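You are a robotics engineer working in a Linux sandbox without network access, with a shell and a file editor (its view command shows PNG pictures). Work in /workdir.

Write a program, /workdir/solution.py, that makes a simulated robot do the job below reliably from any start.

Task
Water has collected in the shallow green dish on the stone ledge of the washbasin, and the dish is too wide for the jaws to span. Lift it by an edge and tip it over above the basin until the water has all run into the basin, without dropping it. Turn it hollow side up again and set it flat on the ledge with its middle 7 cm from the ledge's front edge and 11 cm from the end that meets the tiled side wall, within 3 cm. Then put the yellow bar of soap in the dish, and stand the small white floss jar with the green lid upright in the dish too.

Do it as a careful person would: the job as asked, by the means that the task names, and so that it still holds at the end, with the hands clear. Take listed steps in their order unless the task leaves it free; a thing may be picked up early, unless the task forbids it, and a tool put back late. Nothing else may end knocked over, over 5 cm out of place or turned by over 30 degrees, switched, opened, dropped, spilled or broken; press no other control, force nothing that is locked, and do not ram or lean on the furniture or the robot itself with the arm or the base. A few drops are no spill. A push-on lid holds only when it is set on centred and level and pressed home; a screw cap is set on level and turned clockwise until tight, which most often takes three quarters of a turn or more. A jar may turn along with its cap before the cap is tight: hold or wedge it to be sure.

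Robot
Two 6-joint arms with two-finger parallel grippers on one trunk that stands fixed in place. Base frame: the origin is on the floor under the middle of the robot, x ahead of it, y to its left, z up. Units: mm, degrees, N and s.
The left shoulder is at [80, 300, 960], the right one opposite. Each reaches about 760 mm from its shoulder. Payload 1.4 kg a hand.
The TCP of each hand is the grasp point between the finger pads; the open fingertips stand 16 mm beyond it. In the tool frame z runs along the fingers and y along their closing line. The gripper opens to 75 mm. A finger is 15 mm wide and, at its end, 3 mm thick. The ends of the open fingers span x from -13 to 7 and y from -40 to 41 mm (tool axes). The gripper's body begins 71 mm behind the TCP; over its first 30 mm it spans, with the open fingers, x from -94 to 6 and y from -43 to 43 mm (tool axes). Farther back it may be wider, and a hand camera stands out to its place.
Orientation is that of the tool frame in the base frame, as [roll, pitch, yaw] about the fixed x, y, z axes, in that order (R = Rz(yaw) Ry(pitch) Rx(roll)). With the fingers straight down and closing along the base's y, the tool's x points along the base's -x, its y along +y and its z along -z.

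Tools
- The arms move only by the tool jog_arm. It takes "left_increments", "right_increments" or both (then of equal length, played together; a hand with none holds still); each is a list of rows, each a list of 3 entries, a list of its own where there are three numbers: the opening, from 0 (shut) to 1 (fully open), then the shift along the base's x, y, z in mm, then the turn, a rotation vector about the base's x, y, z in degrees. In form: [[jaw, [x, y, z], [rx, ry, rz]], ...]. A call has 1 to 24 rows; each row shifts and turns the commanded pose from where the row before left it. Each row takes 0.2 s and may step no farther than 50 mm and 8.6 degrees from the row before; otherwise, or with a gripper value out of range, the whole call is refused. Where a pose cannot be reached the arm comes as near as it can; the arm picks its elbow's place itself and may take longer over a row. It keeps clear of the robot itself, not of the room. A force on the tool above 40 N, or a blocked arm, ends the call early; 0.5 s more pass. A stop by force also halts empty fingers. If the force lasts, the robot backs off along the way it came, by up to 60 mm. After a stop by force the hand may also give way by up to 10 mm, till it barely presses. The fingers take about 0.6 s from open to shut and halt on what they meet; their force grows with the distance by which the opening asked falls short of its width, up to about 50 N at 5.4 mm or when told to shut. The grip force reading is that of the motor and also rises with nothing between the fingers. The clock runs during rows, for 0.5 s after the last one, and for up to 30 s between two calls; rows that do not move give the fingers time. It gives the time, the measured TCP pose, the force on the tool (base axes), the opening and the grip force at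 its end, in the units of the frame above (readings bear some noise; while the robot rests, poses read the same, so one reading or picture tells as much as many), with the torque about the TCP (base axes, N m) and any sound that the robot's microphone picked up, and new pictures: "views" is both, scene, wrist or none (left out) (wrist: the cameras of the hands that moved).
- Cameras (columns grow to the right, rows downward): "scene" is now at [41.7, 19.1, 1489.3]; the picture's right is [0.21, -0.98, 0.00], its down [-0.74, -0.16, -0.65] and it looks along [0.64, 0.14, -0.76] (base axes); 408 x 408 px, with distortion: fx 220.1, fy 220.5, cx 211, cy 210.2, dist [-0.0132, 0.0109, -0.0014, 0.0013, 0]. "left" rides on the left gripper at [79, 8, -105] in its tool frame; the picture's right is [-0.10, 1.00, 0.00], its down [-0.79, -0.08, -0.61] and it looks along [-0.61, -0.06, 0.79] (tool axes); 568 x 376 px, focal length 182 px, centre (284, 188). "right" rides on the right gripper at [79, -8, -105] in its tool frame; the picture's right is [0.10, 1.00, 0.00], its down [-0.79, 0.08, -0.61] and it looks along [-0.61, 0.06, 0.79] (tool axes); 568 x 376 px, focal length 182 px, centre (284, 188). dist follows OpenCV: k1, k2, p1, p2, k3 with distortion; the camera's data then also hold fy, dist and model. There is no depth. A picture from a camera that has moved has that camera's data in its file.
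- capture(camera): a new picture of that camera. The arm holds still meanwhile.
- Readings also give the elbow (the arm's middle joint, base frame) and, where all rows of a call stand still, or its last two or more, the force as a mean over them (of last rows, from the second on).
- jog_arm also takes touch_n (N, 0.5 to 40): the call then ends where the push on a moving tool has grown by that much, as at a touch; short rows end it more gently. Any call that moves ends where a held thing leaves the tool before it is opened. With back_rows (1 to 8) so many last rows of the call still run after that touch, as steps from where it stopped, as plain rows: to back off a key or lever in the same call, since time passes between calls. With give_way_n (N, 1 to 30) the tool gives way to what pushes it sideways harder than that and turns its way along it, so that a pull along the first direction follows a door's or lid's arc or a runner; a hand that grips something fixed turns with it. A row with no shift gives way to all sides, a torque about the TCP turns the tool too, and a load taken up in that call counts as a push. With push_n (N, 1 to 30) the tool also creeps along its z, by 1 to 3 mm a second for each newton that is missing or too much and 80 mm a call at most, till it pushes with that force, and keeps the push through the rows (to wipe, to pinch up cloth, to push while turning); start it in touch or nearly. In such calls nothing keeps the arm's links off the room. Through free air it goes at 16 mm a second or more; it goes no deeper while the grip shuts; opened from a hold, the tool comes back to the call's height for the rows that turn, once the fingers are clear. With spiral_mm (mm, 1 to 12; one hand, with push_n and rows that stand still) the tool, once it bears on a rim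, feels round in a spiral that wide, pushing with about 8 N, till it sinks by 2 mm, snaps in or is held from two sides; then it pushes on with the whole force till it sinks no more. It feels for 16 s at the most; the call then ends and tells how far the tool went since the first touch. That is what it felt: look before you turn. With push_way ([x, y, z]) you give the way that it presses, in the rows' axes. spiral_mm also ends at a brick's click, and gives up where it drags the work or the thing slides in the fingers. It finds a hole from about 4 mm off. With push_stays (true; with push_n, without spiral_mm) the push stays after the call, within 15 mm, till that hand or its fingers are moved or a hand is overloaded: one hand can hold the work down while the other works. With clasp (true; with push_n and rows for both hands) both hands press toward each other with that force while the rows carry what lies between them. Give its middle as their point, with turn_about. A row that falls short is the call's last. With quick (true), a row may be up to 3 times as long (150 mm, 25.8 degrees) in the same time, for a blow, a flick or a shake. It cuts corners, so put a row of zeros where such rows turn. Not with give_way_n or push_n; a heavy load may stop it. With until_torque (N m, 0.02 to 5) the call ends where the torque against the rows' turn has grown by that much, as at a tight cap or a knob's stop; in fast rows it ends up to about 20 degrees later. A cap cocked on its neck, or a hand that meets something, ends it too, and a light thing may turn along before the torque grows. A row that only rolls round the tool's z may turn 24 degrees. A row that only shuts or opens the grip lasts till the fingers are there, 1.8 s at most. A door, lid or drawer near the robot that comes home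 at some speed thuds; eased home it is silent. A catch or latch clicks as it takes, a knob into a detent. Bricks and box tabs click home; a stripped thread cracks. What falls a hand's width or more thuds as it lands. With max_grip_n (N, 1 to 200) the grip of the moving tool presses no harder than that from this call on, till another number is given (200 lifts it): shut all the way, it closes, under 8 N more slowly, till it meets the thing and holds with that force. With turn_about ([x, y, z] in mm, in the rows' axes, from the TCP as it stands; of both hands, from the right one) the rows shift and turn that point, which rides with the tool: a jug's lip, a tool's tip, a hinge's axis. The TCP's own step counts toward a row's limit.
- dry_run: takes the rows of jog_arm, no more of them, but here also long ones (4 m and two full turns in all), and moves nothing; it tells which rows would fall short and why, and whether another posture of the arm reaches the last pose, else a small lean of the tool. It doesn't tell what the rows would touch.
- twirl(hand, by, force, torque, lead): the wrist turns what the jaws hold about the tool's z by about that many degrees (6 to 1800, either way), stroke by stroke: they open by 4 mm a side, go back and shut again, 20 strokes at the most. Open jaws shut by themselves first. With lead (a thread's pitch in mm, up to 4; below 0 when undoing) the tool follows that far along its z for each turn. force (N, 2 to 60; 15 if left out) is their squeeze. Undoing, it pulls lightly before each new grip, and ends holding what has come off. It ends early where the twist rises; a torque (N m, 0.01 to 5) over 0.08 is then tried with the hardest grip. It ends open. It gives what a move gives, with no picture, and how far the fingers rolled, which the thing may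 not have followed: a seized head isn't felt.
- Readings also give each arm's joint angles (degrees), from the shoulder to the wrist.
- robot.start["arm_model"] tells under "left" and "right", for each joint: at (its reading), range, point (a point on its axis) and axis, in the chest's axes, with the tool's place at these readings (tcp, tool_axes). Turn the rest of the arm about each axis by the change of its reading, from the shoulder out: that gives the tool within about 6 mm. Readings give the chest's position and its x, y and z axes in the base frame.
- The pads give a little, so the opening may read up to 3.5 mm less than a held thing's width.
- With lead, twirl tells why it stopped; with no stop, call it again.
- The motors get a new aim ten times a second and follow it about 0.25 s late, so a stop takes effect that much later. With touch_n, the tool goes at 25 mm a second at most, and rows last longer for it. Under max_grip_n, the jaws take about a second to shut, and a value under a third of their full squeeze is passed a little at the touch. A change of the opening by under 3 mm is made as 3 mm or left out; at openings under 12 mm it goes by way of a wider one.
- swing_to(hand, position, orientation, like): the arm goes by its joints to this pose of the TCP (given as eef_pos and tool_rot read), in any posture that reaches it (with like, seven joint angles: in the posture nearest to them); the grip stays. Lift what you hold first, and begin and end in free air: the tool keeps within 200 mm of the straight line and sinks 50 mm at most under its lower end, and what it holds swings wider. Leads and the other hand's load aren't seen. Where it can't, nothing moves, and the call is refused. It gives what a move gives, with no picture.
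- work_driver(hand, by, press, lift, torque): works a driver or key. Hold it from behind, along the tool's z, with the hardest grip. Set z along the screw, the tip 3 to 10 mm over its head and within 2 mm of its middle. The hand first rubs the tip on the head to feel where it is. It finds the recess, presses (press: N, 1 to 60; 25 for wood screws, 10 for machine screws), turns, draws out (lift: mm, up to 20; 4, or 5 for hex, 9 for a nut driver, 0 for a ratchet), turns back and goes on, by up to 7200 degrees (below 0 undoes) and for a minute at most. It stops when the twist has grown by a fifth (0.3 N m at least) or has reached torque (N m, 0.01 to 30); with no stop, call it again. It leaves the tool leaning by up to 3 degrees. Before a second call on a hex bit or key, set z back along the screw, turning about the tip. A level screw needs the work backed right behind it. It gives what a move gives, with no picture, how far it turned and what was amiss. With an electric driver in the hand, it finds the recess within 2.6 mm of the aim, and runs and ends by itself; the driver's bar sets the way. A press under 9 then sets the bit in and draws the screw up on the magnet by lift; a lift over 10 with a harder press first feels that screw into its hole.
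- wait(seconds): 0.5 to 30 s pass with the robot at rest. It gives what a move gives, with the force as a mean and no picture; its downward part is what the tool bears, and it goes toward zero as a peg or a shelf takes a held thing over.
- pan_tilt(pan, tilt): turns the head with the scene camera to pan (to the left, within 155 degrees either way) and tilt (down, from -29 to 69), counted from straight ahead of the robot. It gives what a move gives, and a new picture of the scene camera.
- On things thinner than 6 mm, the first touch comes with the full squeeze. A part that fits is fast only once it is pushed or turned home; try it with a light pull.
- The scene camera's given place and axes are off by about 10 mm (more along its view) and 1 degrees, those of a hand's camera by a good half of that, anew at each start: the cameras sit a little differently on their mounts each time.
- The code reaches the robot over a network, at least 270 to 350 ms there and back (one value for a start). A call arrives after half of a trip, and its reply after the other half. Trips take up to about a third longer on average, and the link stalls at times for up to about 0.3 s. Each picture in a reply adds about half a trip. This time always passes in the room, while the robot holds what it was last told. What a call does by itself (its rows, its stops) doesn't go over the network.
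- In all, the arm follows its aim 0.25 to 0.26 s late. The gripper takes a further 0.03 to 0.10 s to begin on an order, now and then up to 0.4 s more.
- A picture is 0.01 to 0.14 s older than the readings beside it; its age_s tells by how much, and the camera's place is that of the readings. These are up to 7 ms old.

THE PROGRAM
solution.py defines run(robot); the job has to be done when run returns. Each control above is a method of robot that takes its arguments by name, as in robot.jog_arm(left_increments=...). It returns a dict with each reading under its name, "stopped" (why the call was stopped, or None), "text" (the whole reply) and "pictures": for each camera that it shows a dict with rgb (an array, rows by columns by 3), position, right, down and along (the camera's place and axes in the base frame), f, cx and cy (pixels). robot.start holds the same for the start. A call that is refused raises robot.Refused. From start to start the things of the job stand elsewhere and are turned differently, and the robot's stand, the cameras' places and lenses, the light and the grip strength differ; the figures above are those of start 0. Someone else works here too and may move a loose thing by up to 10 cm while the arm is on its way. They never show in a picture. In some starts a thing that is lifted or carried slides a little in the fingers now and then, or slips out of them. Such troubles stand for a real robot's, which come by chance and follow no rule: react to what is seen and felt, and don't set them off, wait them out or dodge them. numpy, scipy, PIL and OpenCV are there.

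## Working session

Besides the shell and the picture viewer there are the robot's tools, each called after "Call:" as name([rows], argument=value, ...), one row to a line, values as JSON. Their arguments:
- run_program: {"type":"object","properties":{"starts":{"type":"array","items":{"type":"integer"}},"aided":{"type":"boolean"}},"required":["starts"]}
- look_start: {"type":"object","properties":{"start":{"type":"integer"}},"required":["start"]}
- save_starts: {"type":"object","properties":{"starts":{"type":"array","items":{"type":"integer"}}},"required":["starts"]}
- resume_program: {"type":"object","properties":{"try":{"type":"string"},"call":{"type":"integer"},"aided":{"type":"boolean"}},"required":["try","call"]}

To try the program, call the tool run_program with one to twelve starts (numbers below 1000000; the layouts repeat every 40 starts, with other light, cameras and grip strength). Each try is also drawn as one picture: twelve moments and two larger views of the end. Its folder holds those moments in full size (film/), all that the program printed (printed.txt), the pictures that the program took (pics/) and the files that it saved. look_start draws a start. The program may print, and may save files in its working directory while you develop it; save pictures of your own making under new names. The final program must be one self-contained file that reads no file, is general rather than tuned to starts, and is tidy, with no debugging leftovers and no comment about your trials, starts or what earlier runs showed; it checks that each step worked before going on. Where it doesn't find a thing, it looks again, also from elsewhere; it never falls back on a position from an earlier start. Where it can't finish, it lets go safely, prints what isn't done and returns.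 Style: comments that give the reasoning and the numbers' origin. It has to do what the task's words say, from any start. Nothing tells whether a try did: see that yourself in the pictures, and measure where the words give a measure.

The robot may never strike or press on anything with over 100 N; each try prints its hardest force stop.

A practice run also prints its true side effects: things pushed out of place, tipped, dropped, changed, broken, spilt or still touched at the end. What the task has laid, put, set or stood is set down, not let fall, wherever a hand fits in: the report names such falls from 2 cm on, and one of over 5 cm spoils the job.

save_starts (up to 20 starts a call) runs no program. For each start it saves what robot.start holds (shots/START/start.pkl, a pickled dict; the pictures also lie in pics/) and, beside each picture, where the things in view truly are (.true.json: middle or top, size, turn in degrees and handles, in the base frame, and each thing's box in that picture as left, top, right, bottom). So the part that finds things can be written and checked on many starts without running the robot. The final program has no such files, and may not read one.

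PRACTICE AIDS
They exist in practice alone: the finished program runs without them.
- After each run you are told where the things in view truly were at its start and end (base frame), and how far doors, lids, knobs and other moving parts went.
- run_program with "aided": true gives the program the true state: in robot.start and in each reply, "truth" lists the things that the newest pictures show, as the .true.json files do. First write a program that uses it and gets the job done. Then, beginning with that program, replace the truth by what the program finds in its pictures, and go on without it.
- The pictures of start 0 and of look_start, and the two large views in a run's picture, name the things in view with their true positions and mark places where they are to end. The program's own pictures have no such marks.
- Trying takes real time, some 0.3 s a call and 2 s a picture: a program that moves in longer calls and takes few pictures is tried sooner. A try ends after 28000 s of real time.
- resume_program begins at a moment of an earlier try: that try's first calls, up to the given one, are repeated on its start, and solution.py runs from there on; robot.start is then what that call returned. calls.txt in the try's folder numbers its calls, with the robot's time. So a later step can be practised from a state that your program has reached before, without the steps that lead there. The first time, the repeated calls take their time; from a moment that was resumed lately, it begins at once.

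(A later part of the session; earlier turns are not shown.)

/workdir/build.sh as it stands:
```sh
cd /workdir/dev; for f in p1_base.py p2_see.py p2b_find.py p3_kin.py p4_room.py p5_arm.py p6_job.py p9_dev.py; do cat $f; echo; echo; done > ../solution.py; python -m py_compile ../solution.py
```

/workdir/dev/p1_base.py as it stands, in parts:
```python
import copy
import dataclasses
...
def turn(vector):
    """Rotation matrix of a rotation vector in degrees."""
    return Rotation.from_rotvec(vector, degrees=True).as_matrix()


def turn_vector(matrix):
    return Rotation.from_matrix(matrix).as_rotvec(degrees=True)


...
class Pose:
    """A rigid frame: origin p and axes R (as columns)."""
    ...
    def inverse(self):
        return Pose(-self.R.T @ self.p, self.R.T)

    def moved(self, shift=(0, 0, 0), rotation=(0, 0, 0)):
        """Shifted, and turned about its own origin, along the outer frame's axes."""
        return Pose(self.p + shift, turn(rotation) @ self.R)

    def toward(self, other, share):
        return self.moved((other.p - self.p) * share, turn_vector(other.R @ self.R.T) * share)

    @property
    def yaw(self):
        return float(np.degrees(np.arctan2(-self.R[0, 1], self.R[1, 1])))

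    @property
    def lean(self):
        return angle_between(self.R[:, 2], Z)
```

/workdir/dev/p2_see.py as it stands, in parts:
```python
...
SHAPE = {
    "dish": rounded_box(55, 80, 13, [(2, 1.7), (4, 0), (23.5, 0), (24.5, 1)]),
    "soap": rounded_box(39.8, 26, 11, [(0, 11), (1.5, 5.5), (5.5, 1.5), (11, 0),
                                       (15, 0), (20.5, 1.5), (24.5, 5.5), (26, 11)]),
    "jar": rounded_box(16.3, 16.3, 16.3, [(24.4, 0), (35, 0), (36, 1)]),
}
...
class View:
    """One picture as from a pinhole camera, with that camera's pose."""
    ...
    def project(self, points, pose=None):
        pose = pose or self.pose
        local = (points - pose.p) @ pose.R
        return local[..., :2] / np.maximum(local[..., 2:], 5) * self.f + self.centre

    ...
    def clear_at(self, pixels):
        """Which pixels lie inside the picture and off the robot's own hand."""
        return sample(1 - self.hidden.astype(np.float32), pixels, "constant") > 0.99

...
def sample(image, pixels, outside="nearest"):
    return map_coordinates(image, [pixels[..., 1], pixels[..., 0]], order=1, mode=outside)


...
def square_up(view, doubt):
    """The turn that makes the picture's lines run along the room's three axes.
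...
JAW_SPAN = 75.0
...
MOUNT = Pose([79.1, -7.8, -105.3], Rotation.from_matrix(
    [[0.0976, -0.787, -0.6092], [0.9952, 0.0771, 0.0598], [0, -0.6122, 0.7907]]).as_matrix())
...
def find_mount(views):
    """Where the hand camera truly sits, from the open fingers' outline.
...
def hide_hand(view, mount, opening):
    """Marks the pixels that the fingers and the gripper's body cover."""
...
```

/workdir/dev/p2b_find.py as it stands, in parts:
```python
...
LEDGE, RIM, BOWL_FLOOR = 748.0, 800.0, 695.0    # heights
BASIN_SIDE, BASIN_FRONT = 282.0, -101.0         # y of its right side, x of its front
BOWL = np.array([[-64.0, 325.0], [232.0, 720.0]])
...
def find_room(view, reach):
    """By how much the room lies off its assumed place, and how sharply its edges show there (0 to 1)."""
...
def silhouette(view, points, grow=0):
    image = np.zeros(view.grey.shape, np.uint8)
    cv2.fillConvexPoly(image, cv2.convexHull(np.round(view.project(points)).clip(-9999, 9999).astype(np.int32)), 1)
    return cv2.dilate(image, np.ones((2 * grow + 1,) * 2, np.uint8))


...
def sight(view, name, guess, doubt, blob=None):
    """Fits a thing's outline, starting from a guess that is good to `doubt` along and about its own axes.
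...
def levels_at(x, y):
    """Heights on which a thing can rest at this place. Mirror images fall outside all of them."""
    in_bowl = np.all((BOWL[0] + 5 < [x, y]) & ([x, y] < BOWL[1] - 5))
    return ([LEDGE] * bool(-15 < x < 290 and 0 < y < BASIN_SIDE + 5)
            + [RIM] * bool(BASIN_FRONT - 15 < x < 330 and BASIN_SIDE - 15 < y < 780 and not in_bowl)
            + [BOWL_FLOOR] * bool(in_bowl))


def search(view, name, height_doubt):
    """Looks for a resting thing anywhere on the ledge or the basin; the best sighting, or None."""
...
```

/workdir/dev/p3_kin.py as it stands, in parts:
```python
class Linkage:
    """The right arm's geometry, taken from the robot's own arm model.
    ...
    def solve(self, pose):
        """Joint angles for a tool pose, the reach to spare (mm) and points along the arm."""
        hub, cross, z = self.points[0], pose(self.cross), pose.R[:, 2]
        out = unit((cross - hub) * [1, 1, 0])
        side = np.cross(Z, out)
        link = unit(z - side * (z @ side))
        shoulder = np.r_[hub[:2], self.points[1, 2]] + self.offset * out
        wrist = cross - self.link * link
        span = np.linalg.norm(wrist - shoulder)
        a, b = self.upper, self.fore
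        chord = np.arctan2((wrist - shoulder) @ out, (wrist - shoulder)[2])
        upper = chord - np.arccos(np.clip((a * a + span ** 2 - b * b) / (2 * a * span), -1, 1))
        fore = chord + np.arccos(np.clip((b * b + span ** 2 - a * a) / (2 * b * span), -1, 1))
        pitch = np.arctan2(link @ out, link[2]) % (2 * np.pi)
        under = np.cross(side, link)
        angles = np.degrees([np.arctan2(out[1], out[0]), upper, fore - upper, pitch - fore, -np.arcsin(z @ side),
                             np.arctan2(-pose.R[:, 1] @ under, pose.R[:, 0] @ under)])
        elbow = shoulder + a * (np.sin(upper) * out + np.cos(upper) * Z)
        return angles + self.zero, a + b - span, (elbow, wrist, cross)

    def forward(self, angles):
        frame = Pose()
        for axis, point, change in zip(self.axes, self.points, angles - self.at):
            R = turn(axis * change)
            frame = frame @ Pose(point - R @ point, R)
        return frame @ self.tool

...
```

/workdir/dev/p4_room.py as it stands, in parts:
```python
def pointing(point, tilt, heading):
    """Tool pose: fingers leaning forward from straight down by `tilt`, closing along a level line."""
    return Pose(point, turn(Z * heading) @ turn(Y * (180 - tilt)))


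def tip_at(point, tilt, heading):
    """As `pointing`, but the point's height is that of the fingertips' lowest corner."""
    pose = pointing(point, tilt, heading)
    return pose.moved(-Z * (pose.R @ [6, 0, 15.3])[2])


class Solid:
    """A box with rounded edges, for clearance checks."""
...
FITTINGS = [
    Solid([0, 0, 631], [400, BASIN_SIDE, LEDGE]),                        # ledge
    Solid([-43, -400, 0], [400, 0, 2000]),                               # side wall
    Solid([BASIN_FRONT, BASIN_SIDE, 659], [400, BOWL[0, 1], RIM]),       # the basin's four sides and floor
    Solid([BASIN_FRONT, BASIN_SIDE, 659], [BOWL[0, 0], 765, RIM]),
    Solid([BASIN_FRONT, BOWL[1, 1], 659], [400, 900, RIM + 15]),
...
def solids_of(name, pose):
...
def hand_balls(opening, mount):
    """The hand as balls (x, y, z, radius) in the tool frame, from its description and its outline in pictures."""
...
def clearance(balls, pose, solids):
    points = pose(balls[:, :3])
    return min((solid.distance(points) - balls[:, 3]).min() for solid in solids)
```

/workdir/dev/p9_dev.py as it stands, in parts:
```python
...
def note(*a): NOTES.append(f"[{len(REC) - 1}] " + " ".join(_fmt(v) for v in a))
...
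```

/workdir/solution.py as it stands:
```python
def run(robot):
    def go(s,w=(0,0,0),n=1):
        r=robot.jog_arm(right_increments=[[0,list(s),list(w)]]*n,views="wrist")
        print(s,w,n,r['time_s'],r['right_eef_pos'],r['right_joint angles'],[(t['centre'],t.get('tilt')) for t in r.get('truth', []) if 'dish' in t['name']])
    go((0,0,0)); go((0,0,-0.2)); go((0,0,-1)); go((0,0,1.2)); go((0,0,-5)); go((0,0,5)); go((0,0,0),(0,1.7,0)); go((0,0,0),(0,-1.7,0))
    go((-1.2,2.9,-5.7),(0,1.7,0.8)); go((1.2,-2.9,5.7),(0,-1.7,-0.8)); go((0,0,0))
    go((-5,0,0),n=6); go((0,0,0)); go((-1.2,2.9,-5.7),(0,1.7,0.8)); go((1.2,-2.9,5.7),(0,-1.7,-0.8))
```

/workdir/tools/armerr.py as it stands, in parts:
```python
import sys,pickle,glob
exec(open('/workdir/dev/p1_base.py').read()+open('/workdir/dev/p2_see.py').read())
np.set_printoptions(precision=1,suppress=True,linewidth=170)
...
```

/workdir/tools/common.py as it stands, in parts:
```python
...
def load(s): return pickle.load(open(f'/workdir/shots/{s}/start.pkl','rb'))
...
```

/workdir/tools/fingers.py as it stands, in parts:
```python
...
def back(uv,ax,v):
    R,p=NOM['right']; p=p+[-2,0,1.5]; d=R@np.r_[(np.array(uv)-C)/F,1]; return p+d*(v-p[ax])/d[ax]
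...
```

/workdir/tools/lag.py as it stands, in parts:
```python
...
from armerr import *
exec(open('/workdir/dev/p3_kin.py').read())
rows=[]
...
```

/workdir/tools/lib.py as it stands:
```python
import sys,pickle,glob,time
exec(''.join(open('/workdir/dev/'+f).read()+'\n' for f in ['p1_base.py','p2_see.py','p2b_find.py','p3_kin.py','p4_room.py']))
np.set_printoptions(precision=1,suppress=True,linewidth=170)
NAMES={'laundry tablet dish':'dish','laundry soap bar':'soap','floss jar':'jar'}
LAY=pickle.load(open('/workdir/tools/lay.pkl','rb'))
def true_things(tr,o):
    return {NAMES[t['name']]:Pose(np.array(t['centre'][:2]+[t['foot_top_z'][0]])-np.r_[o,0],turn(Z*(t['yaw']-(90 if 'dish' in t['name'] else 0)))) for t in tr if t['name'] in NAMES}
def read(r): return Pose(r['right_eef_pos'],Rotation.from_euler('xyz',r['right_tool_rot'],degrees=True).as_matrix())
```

```bash
cd /workdir/tools; for r in ../runs/00[89]*; do echo $(basename $r) $(grep -h 'choose soap' $r/notes.txt | tail -n1 | cut -d' ' -f4-) '|' $(grep -A6 'choose soap' $r/notes.txt | grep -o 'soap: ([^)]*)' | head -n1) $(grep -h 'hold soap' $r/notes.txt | cut -d' ' -f4-); done | cut -c1-230; cat t_grips.py; grep -n 'jar' ../runs/008_start38/notes.txt | grep -v look | head -8 | cut -c1-150
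cat > t_wet.py <<'E'
from lib import *
for run in sorted(glob.glob('/workdir/runs/00[89]*')):
    log=pickle.load(open(run+'/log.pkl','rb')); draw=pickle.load(open(run+'/draw.pkl','rb')); tw=[i for i,l in enumerate(log) if l[0]=='wait'][0]; out=[]; seen=set()
    for d in draw:
        cam=Pose(*d[5]); P=Pose(*d[8])
        if d[1]=='dish' and d[3]>0.8 and 7<d[0]<tw+16 and cam.p[2]>900 and cam.p[1]<200 and d[0] not in seen:
            seen.add(d[0]); v=View(log[d[0]][2]['pictures']['right']); v.pose=cam
            floor=np.array(list(itertools.product(np.linspace(-15,40,12),np.linspace(-55,55,20),[6])))
            wall=np.array(list(itertools.product([-55],np.linspace(-55,55,20),np.linspace(8,20,4))))
            f=sample(v.hsv[...,1],v.project(P(floor))); w=sample(v.hsv[...,1],v.project(P(wall)))
            out.append(f"{'W' if d[0]<tw else 'dry'} {np.median(f):.2f}/{np.median(w):.2f}")
    print(run[-7:],*out,sep=' | ')
E
python t_wet.py
```

```text
008_start19 (3.80 [-21. -4.2 16.7] 66.00 25.00 (25.81 19.62 5.34)) | soap: ([130.8 305.8 800.2] -4.08 0.91) [10.9 -0.3 0.3] [-0.2 -1.1 -0.1] 0.67 52.30 [ 8.6 -0.3 -0. ] [-0.2 -0.8 -0. ] 0.37 52.30
008_start28 (1.89 [-19.9 -5.3 18.2] 58.00 30.00 (21.71 20.16 3.60)) | soap: ([ 89.4 306.7 800.3] -9.43 0.89) [17.3 -0.8 0.2] [-0.4 0.1 0. ] 0.69 54.20 [17.1 -0.6 0.1] [0.3 0.4 0. ] 0.62 54.10
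008_start38 (6.50 [-22.4 -2.1 16.7] 66.00 15.00 (17.91 12.25 8.17)) | soap: ([133.2 304.8 800.2] 1.83 0.97) [3. 0. 0.] [ 1.7 0.2 -0.4] 0.50 52.80 [ 2. -0.5 -1.2] [-0. 2.2 -0.2] 0.49 52.60
008_start9 (-1.27 [-20. -5.3 16.7] 66.00 30.00 (10.43 14.72 3.61)) | soap: ([161.7 309.1 800. ] -11.68 0.93) [19.9 -0.5 4.7] [ 0.9 -3.3 0.2] 0.39 54.40 [23. -0.6 1.6] [ 1.6 4.9 -12.5] 0.35 54.20
009_start41 (6.79 [-21.8 -3.2 18.2] 58.00 20.00 (23.63 19.01 6.83)) | soap: ([ 68.5 306.1 800.1] 0.03 0.90) [ 8.2 -0.2 0.1] [ 0. 0.2 -0.1] 0.84 54.30 [ 8.5 -0.4 -0. ] [ 0.1 0.3 -0. ] 0.84 54.30
009_start42 (9.34 [-15.6 -1.3 18.8] 54.00 15.00 (19.96 18.03 7.35)) | soap: ([124. 310.6 800.3] 3.58 0.96) [-1.1 1. -0.5] [-0.5 0.1 -0.2] 0.94 54.90 [-0.2 -0.5 -0.5] [-0. 0. 0.] 0.76 51.70
009_start43 (12.02 [-7.8 -0.9 19.9] 46.00 10.00 (20.53 13.81 9.09)) | soap: ([ 69.5 309.8 800.3] 0.17 0.96) [-0.1 1.8 0.4] [ 0.3 -0. -0.4] 0.85 52.90 [0.4 1.9 0.2] [ 0.3 0.1 -0.3] 0.79 52.90
009_start44 (9.23 [ 0.2 -0.9 18.8] 54.00 15.00 (17.91 12.12 6.91)) | soap: ([ 70. 305.1 800.1] 0.18 0.82) [ 3.4 1.9 -0. ] [ 0.4 0.5 -0.2] 0.90 52.40 [2.7 1.9 0.1] [-0.1 0.3 -0.2] 0.78 52.40
009_start46 None |
009_start47 (13.83 [ 0.2 -0.9 20.4] 42.00 10.00 (23.95 16.78 9.22)) | soap: ([ 68.7 308.8 800.2] 0.08 0.98) [0.3 0.6 0.2] [-0.2 0.1 -4.2] 0.96 52.50 [ 1.2 0.7 -0.1] [-0.1 -0.3 -4.2] 0.82 52.50
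009_start48 (8.30 [-22.4 -2.2 19.4] 50.00 15.00 (20.82 12.09 8.24)) | soap: ([ 70.9 306.3 800.1] -0.01 0.94) [ 3.5 -0.1 0.1] [0.1 0.3 0. ] 0.72 51.80 [ 2.4 -0. -0. ] [-0.1 0.4 0. ] 0.83 51.80
009_start50 (11.77 [-23. -0.5 20.8] 38.00 5.00 (18.59 15.23 10.60)) | soap: ([ 68.2 308. 800.3] 0.22 0.97) [-0.5 -2.2 0.3] [-0.3 0.1 -5. ] 0.82 53.40 [-0.1 -1.6 0.2] [ 0.2 -0.5 -4.3] 0.80 53.40
009_start52 (13.86 [ 0. -0.5 19.4] 50.00 5.00 (30.26 14.64 10.43)) | soap: ([ 69.4 306.1 800.4] -0.19 0.96) [0. 1.2 0.4] [ 0.2 -1.4 -0.6] 0.84 52.00 [0.7 1.4 0.5] [ 0.2 -1.2 -0.4] 0.93 52.00
009_start53 (14.83 [ 0. 0. 19.4] 50.00 -0.00 (24.54 15.12 11.50)) | soap: ([ 68.9 309.7 800.1] -0.12 0.95) [ 1.5 -0.4 0.2] [ 0.2 -0.3 0.1] 0.93 51.40 [ 2. -0.4 -0.1] [-0.4 0.1 0.1] 0.97 51.40
009_start54 (9.78 [-15.6 -1.4 19.4] 50.00 15.00 (21.62 17.04 7.45)) | soap: ([ 70. 306.6 800.2] 0.08 0.94) [2.4 0.1 0.2] [0.1 0.3 0. ] 0.83 51.50 [2.2 0.3 0. ] [ 0.1 0.6 -0.1] 0.92 51.50
009_start56 (12.45 [ 0.1 -0.7 18.8] 54.00 10.00 (18.46 16.04 8.80)) | soap: ([107.8 310.6 800.1] 6.00 0.94) [2.4 2.4 0.3] [ 0.4 0.3 -0.2] 0.94 52.40 [2.3 2.5 0.1] [ 0.6 0.6 -0.2] 0.93 52.40
import sys; src=open('/workdir/solution.py').read(); exec(src)
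import time
LAY=pickle.load(open('/workdir/tools/lay.pkl','rb'))
class R: start=pickle.load(open('/workdir/shots/0/start.pkl','rb'))
job=Job(R()); t=time.time(); G=job.soap_grips(); print(time.time()-t)
for s,L in LAY.items():
    job.arm.state[6:]=L['o']
    job.things={'soap':squared(Pose([*L['soap'][0],800],turn(Z*L['soap'][1]))),'jar':Pose([*L['jar'][0],800]),'dish':DISH_GOAL}
    t=time.time(); job.choose('soap',G,75); print(s,NOTES[-1][17:],round(time.time()-t,1))
5:[7] jar (748.00 [252.8 223.4 761.5] -0.00 0.62 [23.8  5.3 12.2  0.   0.   0. ])
10:[7] jar (748.00 [277.1 226.9 753. ] 0.00 0.55 [6.7 2.3 3.1 0.  0.  0. ])
16:[9] jar (748.00 [287.3 228.3 747.5] 0.01 0.83 [5.  1.1 2.2 0.  0.  0. ])
24:[11] jar (748.00 [292.2 226.6 747.5] 0.03 0.60 [6.5 1.2 1.3 0.  0.  0. ])
34:[19] jar (748.00 [286.8 225.6 745.6] 0.02 0.65 [5.1 1.1 2.2 0.  0.  0. ])
42:[21] jar (748.00 [277.7 223.9 747.6] 0.05 0.55 [6.2 1.8 1.4 0.  0.  0. ])
52:[29] jar (748.00 [282.3 230.  747.1] 0.05 0.57 [5.  1.2 2.  0.  0.  0. ])
59:[31] jar (748.00 [236.  225.6 753.4] 0.05 0.67 [6.4 0.9 1.  0.  0.  0. ])
start19 | W 0.43/0.75 | dry 0.74/0.68
start28 | W 0.46/0.77 | dry 0.79/0.72
start38 | W 0.42/0.65 | W 0.44/0.65 | W 0.44/0.66 | dry 0.73/0.67
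_start9 | W 0.44/0.75 | dry 0.77/0.71
start41 | W 0.42/0.72 | W 0.41/0.67 | dry 0.71/0.67
start42 | W 0.49/0.68 | W 0.48/0.70 | dry 0.75/0.69
start43 | dry 0.76/0.70
start44 | W 0.51/0.72 | dry 0.78/0.72
start46 | W 0.43/0.71 | W 0.44/0.70 | W 0.42/0.69 | dry 0.77/0.71
start47 | W 0.48/0.69 | W 0.50/0.68 | W 0.49/0.69 | dry 0.79/0.70
start48 | W 0.38/0.78 | dry 0.76/0.70
start50 | W 0.45/0.74 | dry 0.72/0.67
start52 | W 0.41/0.79 | dry 0.77/0.69
start53 | W 0.48/0.77 | dry 0.76/0.70
start54 | W 0.42/0.73 | dry 0.76/0.69
start56 | W 0.44/0.70 | dry 0.74/0.68
```

```bash
cd /workdir/dev; mkdir -p old; cp p*.py old/; cat > p5_arm.py <<'E'
class Setback(Exception):
    """A step didn't work out. The job looks again and goes on from what it then sees."""


MM_PER_DEGREE = 5.5  # a row's two limits, 50 mm and 8.6 degrees, stand in about this ratio


def evenly(poses, count):
    """Evenly spaced poses on the straight stretches through a list of poses."""
    run = np.cumsum([0] + [max(np.linalg.norm(b.p - a.p), MM_PER_DEGREE * a.angle_to(b), 1e-3)
                           for a, b in zip(poses, poses[1:])])
    at = np.interp(np.linspace(0, run[-1], count), run, np.arange(len(poses)))
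    return [poses[k].toward(poses[k + 1], a - k) for a, k in zip(at, np.minimum(at, len(poses) - 2).astype(int))]


class Arm:
    """The right arm, moved and reported in the room's frame.

    The joints truly stand a few degrees off their readings. A Kalman filter learns
    these offsets from the hand camera's attitude and height in every picture.
    """

    # Degrees by which each joint trails its command, all fitted to free moves: through friction,
    # through the arm's own weight, and through a full dish (per mm that a degree lifts the dish).
    LAG = np.array([0.19, 0.84, 0.40, 0.36, 0.32, 0.30])
    SAG = np.array([0, -0.11, -0.07, -0.03, 0, 0])
    GIVE = np.array([0, 0.037, 0.055, 0.35, 0.37, 0.32])

    def __init__(self, robot):
        self.robot, self.linkage, self.mount = robot, Linkage(robot.start), MOUNT
        # The filter's state: six joint offsets, then the room's origin in the base frame.
        self.state, self.doubt = np.zeros(8), np.diag([1.0, 2.5, 3.5, 4.0, 2.5, 3.0, 50, 50]) ** 2
        self.way, self.jaw = np.zeros(6), 1.0       # the way that each joint last turned; the opening asked
        self.load, self.load_at = 0, np.zeros(3)    # in full dishes; its middle in the tool frame
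        self.read(robot.start)
        # Rows are steps from the commanded pose, which the robot doesn't report, so it is kept here.
        self.aim, self.aim_known = self.linkage.forward(self.angles), True
        self.last_look = self.angles

    @property
    def bend(self):
        return self.state[:6]

    @property
    def corner(self):
        return np.r_[self.state[6:], 0]

    def read(self, reply):
        attitude = Rotation.from_euler("xyz", reply["right_tool_rot"], degrees=True).as_matrix()
        self.angles = self.linkage.solve(Pose(reply["right_eef_pos"], attitude))[0]
        self.width = reply["right_gripper_width"]

    def pose_at(self, angles):
        return self.linkage.forward(angles + self.bend).moved(-self.corner)

    @property
    def pose(self):
        return self.pose_at(self.angles)

    def joints_for(self, pose):
        return self.linkage.solve(pose.moved(self.corner))[0] - self.bend

    def spare(self, pose):
        """How far a pose lies within reach: mm of stretch left, or five for each degree left in a joint."""
        angles, stretch = self.linkage.solve(pose.moved(self.corner))
        low, high = self.linkage.range.T
        return min(stretch, 5 * np.minimum(angles - self.bend - low, high - angles + self.bend).min())

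    def drawn_in(self, pose, spare=25):
        """The pose, brought back until that much reach is left. Nearly straight, the arm shakes at small steps."""
        nearer = (pose.moved(-X * distance) for distance in range(0, 150, 2))
        return next((near for near in nearer if self.spare(near) >= spare), pose)

    def slope(self, angles, point):
        """How a point that rides with the tool shifts, and how the tool turns, with the filter's state."""
        return np.c_[self.linkage.jacobian(angles + self.bend, point + self.corner), -np.eye(6, 2)]

    def learn(self, slope, error, noise):
        gain = self.doubt @ slope.T @ np.linalg.inv(slope @ self.doubt @ slope.T + noise)
        self.state = self.state + gain @ error
        self.doubt = (np.eye(8) - gain @ slope) @ self.doubt

    def place(self, view, angles):
        """Gives a hand picture its true pose, and learns from how the room's lines run in it."""
        # Posture and load change the offsets a little from one look to the next.
        self.doubt = self.doubt + np.diag(np.r_[0.06 ** 2 + (0.01 * (angles - self.last_look)) ** 2, 0, 0])
        self.last_look = angles
        view.pose = self.pose_at(angles) @ self.mount
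        slope = self.slope(angles, view.pose.p)[3:]
        doubt = np.sqrt(np.diag(slope @ self.doubt @ slope.T).max())
        vector, information = square_up(view, np.clip(1.5 * doubt, 0.8, 4))
        self.learn(slope, vector, 4 * np.linalg.inv(information + 1e-3 * np.eye(3)) + 0.2 ** 2 * np.eye(3))
        view.pose = self.pose_at(angles) @ self.mount

    def lead_at(self, angles):
        """By how much each joint's command has to lead for it to stand at these angles."""
        lever = self.slope(angles, self.pose_at(angles)(self.load_at))[2, :6]
        return self.way * self.LAG + self.SAG + self.load * self.GIVE * lever

    def play(self, aims, **options):
        """Sends commanded poses as rows, split where a step is over a row's limits."""
        rows = []
        for aim in aims:
            shift, rotation = aim.p - self.aim.p, turn_vector(aim.R @ self.aim.R.T)
            parts = int(max(np.linalg.norm(shift) / 48, np.linalg.norm(rotation) / 8.3)) + 1
            rows += [[self.jaw, (shift / parts).tolist(), (rotation / parts).tolist()]] * parts
            self.aim = aim
        for first in range(0, len(rows), 24):
            try:
                reply = self.robot.jog_arm(right_increments=rows[first:first + 24], views="none", **options)
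                self.read(reply)
                trouble = reply["stopped"] or next((key for key in reply if "out of reach" in key), None)
            except self.robot.Refused as refusal:
                trouble = f"refused: {refusal}"
            if trouble:
                # The command was cut short somewhere; it lies near the tool.
                self.aim, self.aim_known = self.linkage.forward(self.angles), False
                raise Setback(trouble)

    def follow(self, steps):
        """One row for each set of joint angles. The lead changes by 0.7 degrees a row at most: a jump would jolt."""
        aims, turning_point = [], self.angles
        lead = self.linkage.solve(self.aim)[0] - self.angles
        for angles in [*steps, *steps[-1:].repeat(4, axis=0)]:
            change = angles - turning_point
            self.way = np.where(np.abs(change) > 0.08, np.sign(change), self.way)
            turning_point = np.where(change * self.way > 0, angles, turning_point)
            lacking = self.lead_at(angles) - lead
            lead = lead + lacking * 0.7 / max(0.7, np.abs(lacking).max())
            aims.append(self.linkage.forward(angles + lead))
            if len(aims) > len(steps) and np.abs(lacking).max() < 0.01:
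                break
        self.play(aims)

    def go(self, *poses, speed=150, free=True):
        """Moves through the poses, easing in and out of each call. Speed is the peak, in mm/s, and a joint's
        degrees count toward it too. `free` tells that nothing will touch the hand."""
        path = evenly([self.pose, *poses], 61)
        if min(map(self.spare, path)) < min(2, self.spare(path[0]) - 2):
            raise Setback("a pose is out of reach")
        joints = np.array([self.joints_for(pose) for pose in path])
        steps = np.maximum(np.linalg.norm(np.diff([pose.p for pose in path], axis=0), axis=1),
                           MM_PER_DEGREE * np.abs(np.diff(joints, axis=0)).max(1))
        run = np.r_[0, np.cumsum(steps + 1e-3)]
        rows = np.pi / 2 * run[-1] / (0.2 * speed)
        calls = int(rows / 20) + 1
        rows = max(4, int(np.ceil(rows / calls)))
        ease = (1 - np.cos(np.pi * np.arange(1, rows + 1) / rows)) / 2
        for call in range(calls):
            self.follow(np.array([np.interp((call + ease) / calls * run[-1], run, joint) for joint in joints.T]).T)
        if free:
            # The lead is good to about 2 mm; a larger miss means that the command isn't where it is thought to be.
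            miss, twist = self.pose.p - path[-1].p, turn_vector(self.pose.R @ path[-1].R.T)
            note("went", miss, twist)
            if self.aim_known:
                miss, twist = 0.3 * (np.clip(miss, -8, 8) - np.clip(miss, -2, 2)), 0.3 * (twist - np.clip(twist, -1, 1))
            self.aim, self.aim_known = self.aim.moved(miss, twist), True

    def nudge(self, shift, rotation=(0, 0, 0)):
        """Steps the command itself, which leaves the joints' slack as it is."""
        self.play([self.aim.moved(np.multiply(shift, share), np.multiply(rotation, share))
                   for share in (0.2, 0.6, 0.9, 1, 1)])

    def lower_to(self, pose):
        """Comes down onto a pose in shrinking steps, so that the shoulder never has to reverse through its slack."""
        self.go(pose.moved(Z * 30), pose.moved(Z * 5), speed=70, free=False)
        for _ in range(3):
            error, twist = pose.p - self.pose.p, turn_vector(pose.R @ self.pose.R.T)
            if error[2] > -2 and np.linalg.norm(pose.R[:, 1] @ error) < 2:
                break
            self.nudge(np.clip([*error[:2], min(0, 0.8 * error[2])], -6, 6), 0.7 * twist)
        note("off", self.pose.p - pose.p, turn_vector(self.pose.R @ pose.R.T))

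    def touch_down(self, height):
        """Lowers what is held until it stops following. The arm is so soft that this presses with 2 or 3 N."""
        for _ in range(7):
            before = self.pose.p[2]
            self.nudge(-5 * Z)
            if before - self.pose.p[2] < 2 and self.pose.p[2] < height + 8:
                return

    def rise(self, height, shift=(0, 0, 0), speed=70):
        """Lifts the hand off its work, giving up as little reach as it can."""
        self.go(self.drawn_in(self.pose.moved(Z * height + shift), min(25, self.spare(self.pose) + 3)), speed=speed)

    def grip(self, opening, **options):
        """Sets the opening (mm) with the arm at rest."""
        self.jaw = float(np.clip(opening / JAW_SPAN, 0, 1))
        self.play([self.aim] * 3, **options)
E
python - <<'E'
import re
p='/workdir/dev/p3_kin.py'; s=open(p).read()
s=s.replace('"""Joint angles for a tool pose, the reach to spare (mm) and points along the arm."""','"""Joint angles for a tool pose, and the stretch (mm) that the arm has left there."""')
s=s.replace('''        elbow = shoulder + a * (np.sin(upper) * out + np.cos(upper) * Z)
        return angles + self.zero, a + b - span, (elbow, wrist, cross)
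''','''        return angles + self.zero, a + b - span
''')
s=s[:s.index('    def forward(')]+'''    def frames(self, angles):
        """How each link has moved from where the arm model has it."""
        turns = [turn(axis * change) for axis, change in zip(self.axes, angles - self.at)]
        return list(itertools.accumulate((Pose(p - R @ p, R) for p, R in zip(self.points, turns)), Pose.__matmul__))

    def forward(self, angles):
        return self.frames(angles)[-1] @ self.tool

    def jacobian(self, angles, point):
        """Shift (mm) of a point that rides with the tool, and turn (degrees), per degree of each joint."""
        joints = [(frame.R @ axis, frame(p)) for frame, axis, p in zip(self.frames(angles), self.axes, self.points)]
        return np.array([np.r_[np.radians(np.cross(axis, point - p)), axis] for axis, p in joints]).T
'''
open(p,'w').write(s)
p='/workdir/dev/p1_base.py'; s=open(p).read()
s=s.replace('''    @property
    def yaw(self):''','''    def angle_to(self, other):
        return float(np.linalg.norm(turn_vector(other.R @ self.R.T)))

    @property
    def yaw(self):''')
open(p,'w').write(s)
p='/workdir/dev/p2b_find.py'; s=open(p).read()
s=s.replace('"""Heights on which a thing can rest at this place. Mirror images fall outside all of them."""','"""Heights on which a thing can rest at this place. Mirror images and the toiletries fall outside all of them."""')
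s=s.replace('-15 < x < 290 and 0 < y','-15 < x < 240 and 0 < y')
open(p,'w').write(s)
E
cat > p6_job.py <<'E'
DISH_GOAL = Pose([70, 110, LEDGE])   # from the task: 7 cm from the front edge, 11 cm from the wall
DISH_FLOOR = 3.0
WIDTH = {"dish": 3, "soap": 52, "jar": 33}                      # mm between the pads
WEIGHT = {"dish": 0.5, "water": 0.5, "soap": 0.77, "jar": 0.2}  # in full dishes, from how far each pulls the arm down
# Hand poses from which the ledge, the basin's rim and its bowl are seen past the fingers.
LOOKOUTS = [pointing([-30, 150, 905], 28, 3), pointing([-30, 270, 925], 35, 28),
            pointing([-110, 250, 935], 18, 40), pointing([-70, 400, 940], 30, 50)]
# The room that the soap or the jar may take up on the rim, wherever someone has put them meanwhile.
ON_THE_RIM = [Solid([BASIN_FRONT, 278, RIM], [230, 340, RIM + 36]),
              Solid([BASIN_FRONT - 3, 278, RIM], [-55, 470, RIM + 36])]


def squared(pose):
    """The same upright box, named so that its yaw lies within 90 degrees of zero."""
    return Pose(pose.p, turn(Z * ((pose.yaw + 90) % 180 - 90)))


def behind_walls(view, dish):
    """A copy of a picture in which the dish's walls that face the camera count as hiding what is in it."""
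    view = copy.copy(view)
    corners = np.array([[-55, -80], [55, -80], [55, 80], [-55, 80]])
    eye = dish.inverse()(view.pose.p)[:2]
    for a, b in zip(corners, np.roll(corners, -1, axis=0)):
        if (eye - (a + b) / 2) @ (a + b) > 0:
            wall = np.array([[*(end * inset), z] for end in (a, b) for z in (0, 25) for inset in (1, 0.94)])
            view.hidden = view.hidden | silhouette(view, dish(wall))
    return view


def looks_wet(view, dish):
    """Water greys the dish's floor: it shows at most 0.75 of the front wall's saturation when wet, over 1 when dry."""
    saturations = []
    for xs, zs in ((np.linspace(-15, 40, 12), [6]), ([-55], np.linspace(8, 20, 4))):
        pixels = view.project(dish(list(itertools.product(xs, np.linspace(-55, 55, 20), zs))))
        pixels = pixels[view.clear_at(pixels)]
        saturations.append(np.median(sample(view.hsv[..., 1], pixels)) if len(pixels) > 20 else np.nan)
    note("wet", saturations)
    return bool(saturations[0] < 0.88 * saturations[1])


class Job:
    def __init__(self, robot):
        self.robot, self.arm = robot, Arm(robot)
        self.things = {}            # where each thing was last seen
        self.view = None            # the latest picture
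        self.held = None            # the name of what the fingers hold
        self.in_hand = self.as_taken = self.taken_from = None
        self.riders = {}            # what lies in the dish while it is carried, in the dish's frame
        self.oriented = self.emptied = False

    # ---- seeing

    def picture(self):
        return View(self.robot.capture(camera="right")["pictures"]["right"])

    def look(self, seek=(), room=False, shot=None):
        """Takes a hand picture and returns the names of the things that show in it.

        They are looked for where they were, and those in `seek` everywhere else too.
        """
        arm = self.arm
        view, angles = shot or (self.picture(), arm.angles)
        bare = copy.copy(view)
        view.pose = arm.mount
        hide_hand(view, arm.mount, arm.width)
        if self.held:
            view.hidden = view.hidden | silhouette(view, self.in_hand(SHAPE[self.held]), 3)
        arm.place(view, angles)
        camera = bare.pose = view.pose
        slope = arm.slope(angles, camera.p)[2]
        height_doubt = np.sqrt(slope @ arm.doubt @ slope + 2 ** 2)
        found = {}
        for name in (name for name in SHAPE if name != self.held):
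            # The camera looks out from between the fingers, so they can't hide what they straddle.
            astride = name in self.things and arm.pose_at(angles).inverse()(self.things[name].p)[2] < 45
            part = bare if astride and name != "dish" and not self.held else view
            if name != "dish" and "dish" in self.things:
                part = behind_walls(part, found["dish"][1].pose if "dish" in found else self.things["dish"])
            result = self.track(part, name, height_doubt)
            if name in seek and not (result and result[1].support > 0.8):
                other = search(part, name, height_doubt)
                if other and (not result or other[1].support > result[1].support + 0.15):
                    result = other
            note(name, result and (result[0], result[1].pose.p, result[1].pose.yaw, result[1].support, result[1].doubt))
            if result:
                found[name] = result

        def corrected(pose):
            return arm.pose_at(angles) @ arm.mount @ camera.inverse() @ pose

        # The things rest on known heights, which tells the camera's own.
        for name, (level, seen) in found.items():
            point = corrected(seen.pose).p
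            if level != BOWL_FLOOR and seen.support > 0.65 and not self.over_dish(name, point):
                arm.learn(arm.slope(angles, point)[2:3], np.array([level - point[2]]), 4 * seen.doubt[2] ** 2 + 1)
        if room:
            view.pose = corrected(camera)
            shift, sharpness = find_room(view, 16)
            note("room", shift, sharpness)
            if sharpness > 0.4:
                arm.learn(arm.slope(angles, np.array([0, 150, LEDGE]))[:2], -shift[:2], 3 ** 2 * np.eye(2))
        for name, (_, seen) in found.items():
            self.things[name] = squared(corrected(seen.pose))
        self.view, view.pose = view, corrected(camera)
        note("look", arm.pose.p, "bend", arm.state, {n: (self.things[n].p, self.things[n].yaw, found[n][1].support) for n in found})
        return set(found)

    def track(self, view, name, height_doubt):
        """Refits a thing near where it was; its level and sighting, or None."""
        if name not in self.things:
            return None
        before = self.things[name]
        level = min(levels_at(*before.p[:2]) or [LEDGE], key=lambda z: abs(z - before.p[2]))
        level += DISH_FLOOR * self.over_dish(name, before.p)
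        guess = Pose([*before.p[:2], level], before.R)
        seen = sight(view, name, guess, [10, 10, height_doubt, 0, 0, 0 if name == "jar" else 8])
        if seen and seen.support > 0.5 and abs(seen.pose.p[2] - level) < 3 * height_doubt + 3:
            return level, seen
        return None

    def over_dish(self, name, point):
        if name == "dish" or "dish" not in self.things:
            return False
        return bool(np.all(np.abs(self.things["dish"].inverse()(point)) < [55, 80, 25]))

    def rests_in_dish(self, name):
        """Whether a thing was seen lying flat or standing upright inside the walls (52 and 77 mm out, 4 for error)."""
        if name not in self.things or not self.over_dish(name, self.things[name].p):
            return False
        local = self.things["dish"].inverse() @ self.things[name]
        return bool(np.all(np.abs(local(SHAPE[name])[:, :2]) < [56, 81]) and local.p[2] < DISH_FLOOR + 8)

    def find(self, *names):
        """Looks from one lookout after another, the likeliest first, until all these things have shown."""
        missing = set(names)
        place = self.things.get(names[0], DISH_GOAL).p
        for pose in sorted(LOOKOUTS, key=lambda pose: np.linalg.norm(pose([0, 0, 160]) - place)):
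            self.travel(self.arm.drawn_in(pose), None if self.held else JAW_SPAN)
            missing -= self.look(seek=SHAPE, room=True)
            if not missing:
                return
        for name in missing:
            self.things.pop(name, None)
        raise Setback("can't see the " + " or the ".join(sorted(missing)))

    def fingers_hold(self, name):
        """The pads give by up to 3.5 mm, and empty fingers shut to under 1 mm."""
        return max(1, WIDTH[name] - 5) < self.arm.width < WIDTH[name] + 4

    def check_hold(self):
        """Makes sure that the thing is still held, and measures how it now sits in the fingers."""
        name = self.held
        if not self.fingers_hold(name):
            raise Setback(f"the {name} has slipped out")
        view = self.picture()
        view.pose = self.arm.mount
        # The pads fix its side-to-side place; it can slide and swivel between them. Of the jar,
        # whose lid is in deep shade here, only the height can be told.
        doubt = {"dish": [2, 1, 1.5, 1, 0.8, 0.5], "soap": [3, 1, 1.5, 1, 2, 0], "jar": [0, 0, 2, 0, 0, 0]}
        seen = sight(view, name, self.as_taken, doubt[name])
        note("hold", name, *(((self.as_taken.inverse() @ seen.pose).p, turn_vector(self.as_taken.R.T @ seen.pose.R), seen.support) if seen else ()), self.arm.width)
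        if seen and seen.support > (0.5 if name == "dish" else 0.3):
            self.in_hand = seen.pose
            if np.linalg.norm(seen.pose.p - self.as_taken.p) > 5 or seen.pose.angle_to(self.as_taken) > 4:
                self.as_taken = seen.pose

    def get_bearings(self):
        """Measures the camera's mount and finds the room, from poses well above the basin and short of the wall."""
        arm = self.arm
        shots = [(View(self.robot.start["pictures"]["right"]), None)]
        for point, tilt, heading in (([370, -160, 930], 10, 10), ([430, -70, 930], 12, 20), ([490, -120, 920], 22, 3),
                                     ([450, -170, 940], 18, 8), ([400, -100, 950], 20, 15)):
            arm.go(pointing(point - arm.corner, tilt, heading), speed=220)
            shots.append((self.picture(), arm.angles))
            if len(shots) < 4:
                continue
            arm.mount, misfit = find_mount([view for view, _ in shots])
            # The search spans 120 mm each way round a stand at arm's length from the ledge.
            arm.state[6:], arm.doubt[6:, 6:] = [570, -280], 50 ** 2 * np.eye(2)
            shifts = []
            for view, angles in shots[-3:]:
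                hide_hand(view, arm.mount, JAW_SPAN)
                arm.place(view, angles)
                shifts.append(find_room(view, 120)[0][:2])
            shift = np.median(shifts, axis=0)
            note("mount", arm.mount.p - MOUNT.p, misfit, shifts)
            # The fingers' outline has to fit, and two pictures have to agree on the room.
            if misfit < 0.6 and np.sum(np.linalg.norm(shifts - shift, axis=1) < 15) >= 2:
                arm.state[6:] += shift
                for shot in shots[-2:]:
                    self.look(seek=SHAPE, room=True, shot=shot)
                self.oriented = True
                return
        raise Setback("can't make out the ledge")

    # ---- moving

    def obstacles(self, *but):
        things = [solid for name, pose in self.things.items() if name not in but for solid in solids_of(name, pose)]
        return FITTINGS + things + ON_THE_RIM * (self.held == "dish")

    def balls(self, opening):
        """The hand with what it holds."""
        balls = hand_balls(opening, self.arm.mount)
        if self.held:
            x, y, top = SHAPE[self.held].max(0)
            grid = np.array(list(itertools.product(np.linspace(-x, x, 9), np.linspace(-y, y, 11), (0, top))))
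            balls = np.vstack([balls, np.c_[self.in_hand(grid), np.zeros(len(grid))]])
        return balls

    def travel(self, goal, opening=None, speed=190):
        """Goes to a pose, straight if that is clear and else up and over."""
        arm, here = self.arm, self.arm.pose
        balls, solids = self.balls(max(arm.width, opening or 0)), self.obstacles()
        wanted = min(25 if self.held else 15, *(clearance(balls, pose, solids) - 1 for pose in (here, goal)))
        reach = min(18, arm.spare(here), arm.spare(goal)) - 4
        ways = []
        for rise in (None, 0, 20, 45, 80):
            via = [] if rise is None else [arm.drawn_in(Pose([*pose.p[:2], max(here.p[2], goal.p[2]) + rise], pose.R))
                                           for pose in (here, goal)]
            steps = evenly([here, *via, goal], 41)[1:]
            if min(map(arm.spare, steps)) > reach:
                ways.append((min(clearance(balls, pose, solids) for pose in steps), via))
                if ways[-1][0] >= wanted:
                    break
        free, via = max(ways, key=lambda way: way[0], default=(-np.inf, None))
        note("travel", rise, wanted, free)
        if free < min(wanted, 3):
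            raise Setback("there is no clear way for the hand")
        if opening is not None:
            arm.jaw = opening / JAW_SPAN
        arm.go(*via, goal, speed=speed)

    def tool_for(self, thing):
        """The tool pose that puts the held thing at a pose."""
        return thing @ self.in_hand.inverse()

    def choose(self, name, grips, opening, reach):
        """The best of some (penalty, tool pose in the thing's frame): `reach` mm within reach, clear of all around."""
        balls, others = self.balls(opening), self.obstacles(name)
        own, tips = solids_of(name, Pose()), balls[:, 2] > -8
        best_score, best = -np.inf, None
        for penalty, grip in sorted(grips, key=lambda g: g[0]):
            pose = self.things[name] @ grip
            spare = self.arm.spare(pose)
            # Reach, room round the hand and room round the thing earn 7, 6 and 8 points at the most.
            if spare > reach and 21 - penalty > best_score:
                around, astride = clearance(balls[~tips], pose, others), clearance(balls, grip, own)
                score = min(spare, 28) / 4 + min(around, 15) * 0.4 + min(astride, 8) - penalty
                if min(around - 2, astride, clearance(balls[tips], pose, others)) > 2 and score > best_score:
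                    best_score, best = score, grip
        note("choose", name, best and (best_score, best.p, 180 - best.lean, best.yaw, self.arm.spare(self.things[name] @ best)))
        return best

    def reach_for(self, name, grips, opening, reach=8):
        """Brings the open fingers onto a thing, looking again on the way. Returns the grip, or None if none suits."""
        arm = self.arm
        for _ in range(5):
            grip = self.choose(name, grips, opening, reach)
            if grip is None:
                return None
            before = self.things[name]
            self.travel(arm.drawn_in((before @ grip).moved(Z * 42), min(25, arm.spare(before @ grip))), opening)
            if name not in self.look(seek=[name]):
                raise Setback(f"the {name} is no longer where it was")
            now = self.things[name]
            if np.linalg.norm(now.p - before.p) > 9 or now.angle_to(before) > 5 or arm.spare(now @ grip) < reach - 4:
                continue
            arm.lower_to(now @ grip)
            if arm.pose.p[2] > (now @ grip).p[2] + 7:
                raise Setback(f"the hand met something on its way down to the {name}")
            # From this low the rim can hide the soap; then the fingers' width has to tell.
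            if name not in self.look() and name == "dish":
                raise Setback("the dish is no longer where it was")
            if np.linalg.norm(self.things[name].p - now.p) < 10:
                return grip
            arm.rise(42)
        raise Setback(f"the {name} doesn't stay put")

    def take(self, name):
        """Shuts the fingers on a thing; they pull it square and to their middle."""
        arm = self.arm
        arm.grip(0, max_grip_n=45)
        note("grip", arm.width)
        if not self.fingers_hold(name):
            raise Setback(f"the fingers closed to {arm.width:.0f} mm on the {name}")
        tool, thing = arm.pose, self.things[name]
        inside = [other for other in self.things if name == "dish" and self.over_dish(other, self.things[other].p)]
        self.riders = {other: thing.inverse() @ self.things.pop(other) for other in inside}
        square = squared(tool).R
        offset = square.T @ (tool.p - thing.p) if name == "jar" else thing.inverse()(tool.p)
        offset[1] = 78.5 if name == "dish" else 0
        self.held, self.taken_from = name, self.things.pop(name)
        self.in_hand = self.as_taken = tool.inverse() @ Pose(tool.p - square @ offset, square)
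        arm.load = sum(WEIGHT[part] for part in [name, *inside] + ["water"] * (not self.emptied))
        arm.load_at = self.in_hand.p

    def let_go(self, opening):
        """Opens the fingers and lifts the hand off. A held thing is expected where it is now."""
        arm = self.arm
        if self.held:
            place = squared(arm.pose @ self.in_hand)
            self.things.update({self.held: place}, **{name: place @ local for name, local in self.riders.items()})
        self.held, arm.load = None, 0
        arm.grip(opening)
        arm.rise(45)

    def set_down(self, goal):
        """Lowers the held thing until it stands on its place, and lets go."""
        arm, name = self.arm, self.held
        arm.lower_to(self.tool_for(goal.moved(Z * 3)))
        arm.touch_down(self.tool_for(goal).p[2])
        note("down", (arm.pose @ self.in_hand).p - goal.p)
        if (arm.pose @ self.in_hand).p[2] > goal.p[2] + 12:
            raise Setback(f"the {name} came down on something")
        self.let_go(25 if name == "dish" else WIDTH[name] + 13)

    # ---- the dish

    def drag_dish(self):
        """Slides the dish, by fingers hooked inside it, to where its left wall can be pinched."""
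        arm, dish = self.arm, self.things["dish"]
        depths = [(tilt / 10 + z, tilt, z) for tilt in range(36, 64, 4) for z in (11, 14)]
        if dish.p[0] + arm.corner[0] > 672 or abs(dish.yaw) > 15:
            # Two fingers, well apart, pull the front wall and keep it square.
            way, opening, goal = -X, JAW_SPAN, Pose([62, np.clip(dish.p[1], 95, 190), LEDGE])
            grips = [(cost, tip_at([-50 + (25 - z) * np.tan(np.radians(tilt)), y, z], tilt, 0))
                     for cost, tilt, z in depths for y in (-10, 0, 10)]
        else:
            # The back of one finger pulls the right wall. The hand's body keeps it from going nearer the side wall.
            way, opening, goal = -Y, 0, Pose([dish.p[0], 132, LEDGE])
            grips = [(cost, tip_at([0, -62, z], tilt, 0)) for cost, tilt, z in depths]
        if not self.reach_for("dish", grips, opening):
            raise Setback("the dish is out of reach")
        if np.linalg.norm(self.things["dish"].p - dish.p) < 15:
            hook = self.things["dish"].inverse() @ arm.pose
            # The fingers first cross the gap to the wall that they pull.
            balls, walls = self.balls(opening), solids_of("dish", Pose())[1:]
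            gap = next((d for d in range(40) if clearance(balls, hook.moved(way * d), walls) < 0.8), 0)
            end = goal @ hook.moved(way * gap)
            arm.go(end, speed=60, free=False)
            # The dish's friction holds the soft arm back.
            arm.nudge(way * np.clip((end.p - arm.pose.p) @ way, 0, 12))
            note("drag", gap, goal.p, arm.pose.p - end.p)
            self.things["dish"] = goal
        arm.rise(45, -6 * way)

    def lift_dish(self):
        """Pinches the dish's left wall near its middle, where it balances, and lifts it a little."""
        # A flat hand reaches farther into the bowl, but the camera has to stay level with the dish to see it.
        grips = [(abs(tilt - 52) / 3 + abs(x + 4) / 5 + max(0, 20 - grip(self.arm.mount.p)[2]) / 2, grip)
                 for tilt in range(43, 56, 3) for x in (-4, -10, -16) for grip in [tip_at([x, 78.5, 6.5], tilt, 0)]]
        for _ in range(5):
            if self.reach_for("dish", grips, 27, reach=18):
                self.take("dish")
                # It comes away from the side wall as it rises.
                self.arm.rise(18, Y * np.clip(100 - self.taken_from.p[1], 0, 12), speed=40)
                return
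            self.drag_dish()
            self.find("dish")
        raise Setback("the dish's edge can't be reached")

    def pouring_poses(self):
        """Tool poses that tip the dish from level to past upright, about its near right corner.

        The dish reaches out from the hand, so it starts headed far left to get that corner
        over the bowl, and swings back as it tips to spare the wrist. The corner goes as deep
        into the bowl as the arm reaches, and as low as clears the rim and what stands on it.
        """
        lip, tips = np.array([-45, -76, 25]), [0, 15, 30, 60, 90, 115]
        headings, slants = [85, 78, 66, 38, 8, -15], [35, 35, 35, 32, 18, 0]
        balls, solids = self.balls(3), self.obstacles()
        for depth in range(85, 35, -5):
            poses = []
            for tip in range(0, 116, 5):
                R = turn(Z * np.interp(tip, tips, headings)) @ turn(tip * turn(-Z * np.interp(tip, tips, slants)) @ X)
                inward = [np.interp(tip, [40, 110], ends) for ends in ([depth, 80], [depth + 10, 120])]
                pose = self.tool_for(Pose(np.r_[BOWL[0] + inward, max(805, 868 - 2 * tip)] - R @ lip, R))
                for _ in range(8):
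                    pose = pose.moved(Z * max(0, max(18, 28 - tip) - clearance(balls, pose, solids)))
                if self.arm.spare(pose) < min(28 if tip < 60 else 15, depth - 30):
                    break
                poses.append(pose)
            if len(poses) > 100 / 5:
                note("pour", depth, len(poses), min(map(self.arm.spare, poses)), np.array([(p @ self.in_hand)(lip)[2] for p in poses[::3]]))
                return poses
        raise Setback("the dish can't be tipped over the bowl")

    def empty_dish(self):
        arm = self.arm
        if not self.held:
            self.lift_dish()
        self.check_hold()
        dish = squared(arm.pose @ self.in_hand)
        if dish.p[1] < BASIN_SIDE:
            # Level, and 30 mm higher than anything on the rim.
            self.travel(arm.drawn_in(self.tool_for(Pose([*dish.p[:2], RIM + 66], dish.R)), 40), speed=90)
            self.check_hold()
        self.travel(self.pouring_poses()[0], speed=120)
        self.check_hold()
        poses = self.pouring_poses()
        # Nearly all the water leaves within the first 30 degrees, so those go slowly.
        arm.go(*poses[:7], speed=55)
        arm.load = WEIGHT["dish"]
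        arm.go(*poses[7:13], speed=90)
        arm.go(*poses[13:], speed=120)
        arm.read(self.robot.wait(seconds=3))
        self.check_hold()
        note("tipped", (arm.pose @ self.in_hand).lean)
        self.emptied = (arm.pose @ self.in_hand).lean > 90
        arm.go(*self.pouring_poses()[::-1], speed=190)
        self.place_dish()

    def place_dish(self):
        if not self.held:
            self.lift_dish()
        self.check_hold()
        if (self.arm.pose @ self.in_hand).p[2] > RIM:
            self.travel(self.arm.drawn_in(self.tool_for(Pose([*DISH_GOAL.p[:2], RIM + 66])), 30))
        self.travel(self.tool_for(DISH_GOAL.moved(Z * 35)), speed=110)
        self.check_hold()
        self.set_down(DISH_GOAL)

    # ---- the soap and the jar

    def soap_grips(self):
        """Grips across the soap's width. A skewed one keeps the camera off the rim and the jar."""
        balls, soap = self.balls(JAW_SPAN), solids_of("soap", Pose())
        left, right = (balls[(balls[:, 2] > -60) & (side * balls[:, 1] > 0)] for side in (1, -1))
        grips = []
        for tilt, skew, x in itertools.product(range(30, 68, 4), range(-35, 36, 5), (0, -8, -16, -23)):
            grip = tip_at([x, 0, 5], tilt, skew)
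            grip = grip @ Pose(Y * (clearance(right, grip, soap) - clearance(left, grip, soap)) / 2)
            grips.append((tilt / 12 + abs(skew) / 6 + 3 * (abs(skew) > 15) + abs(x) / 8, grip))
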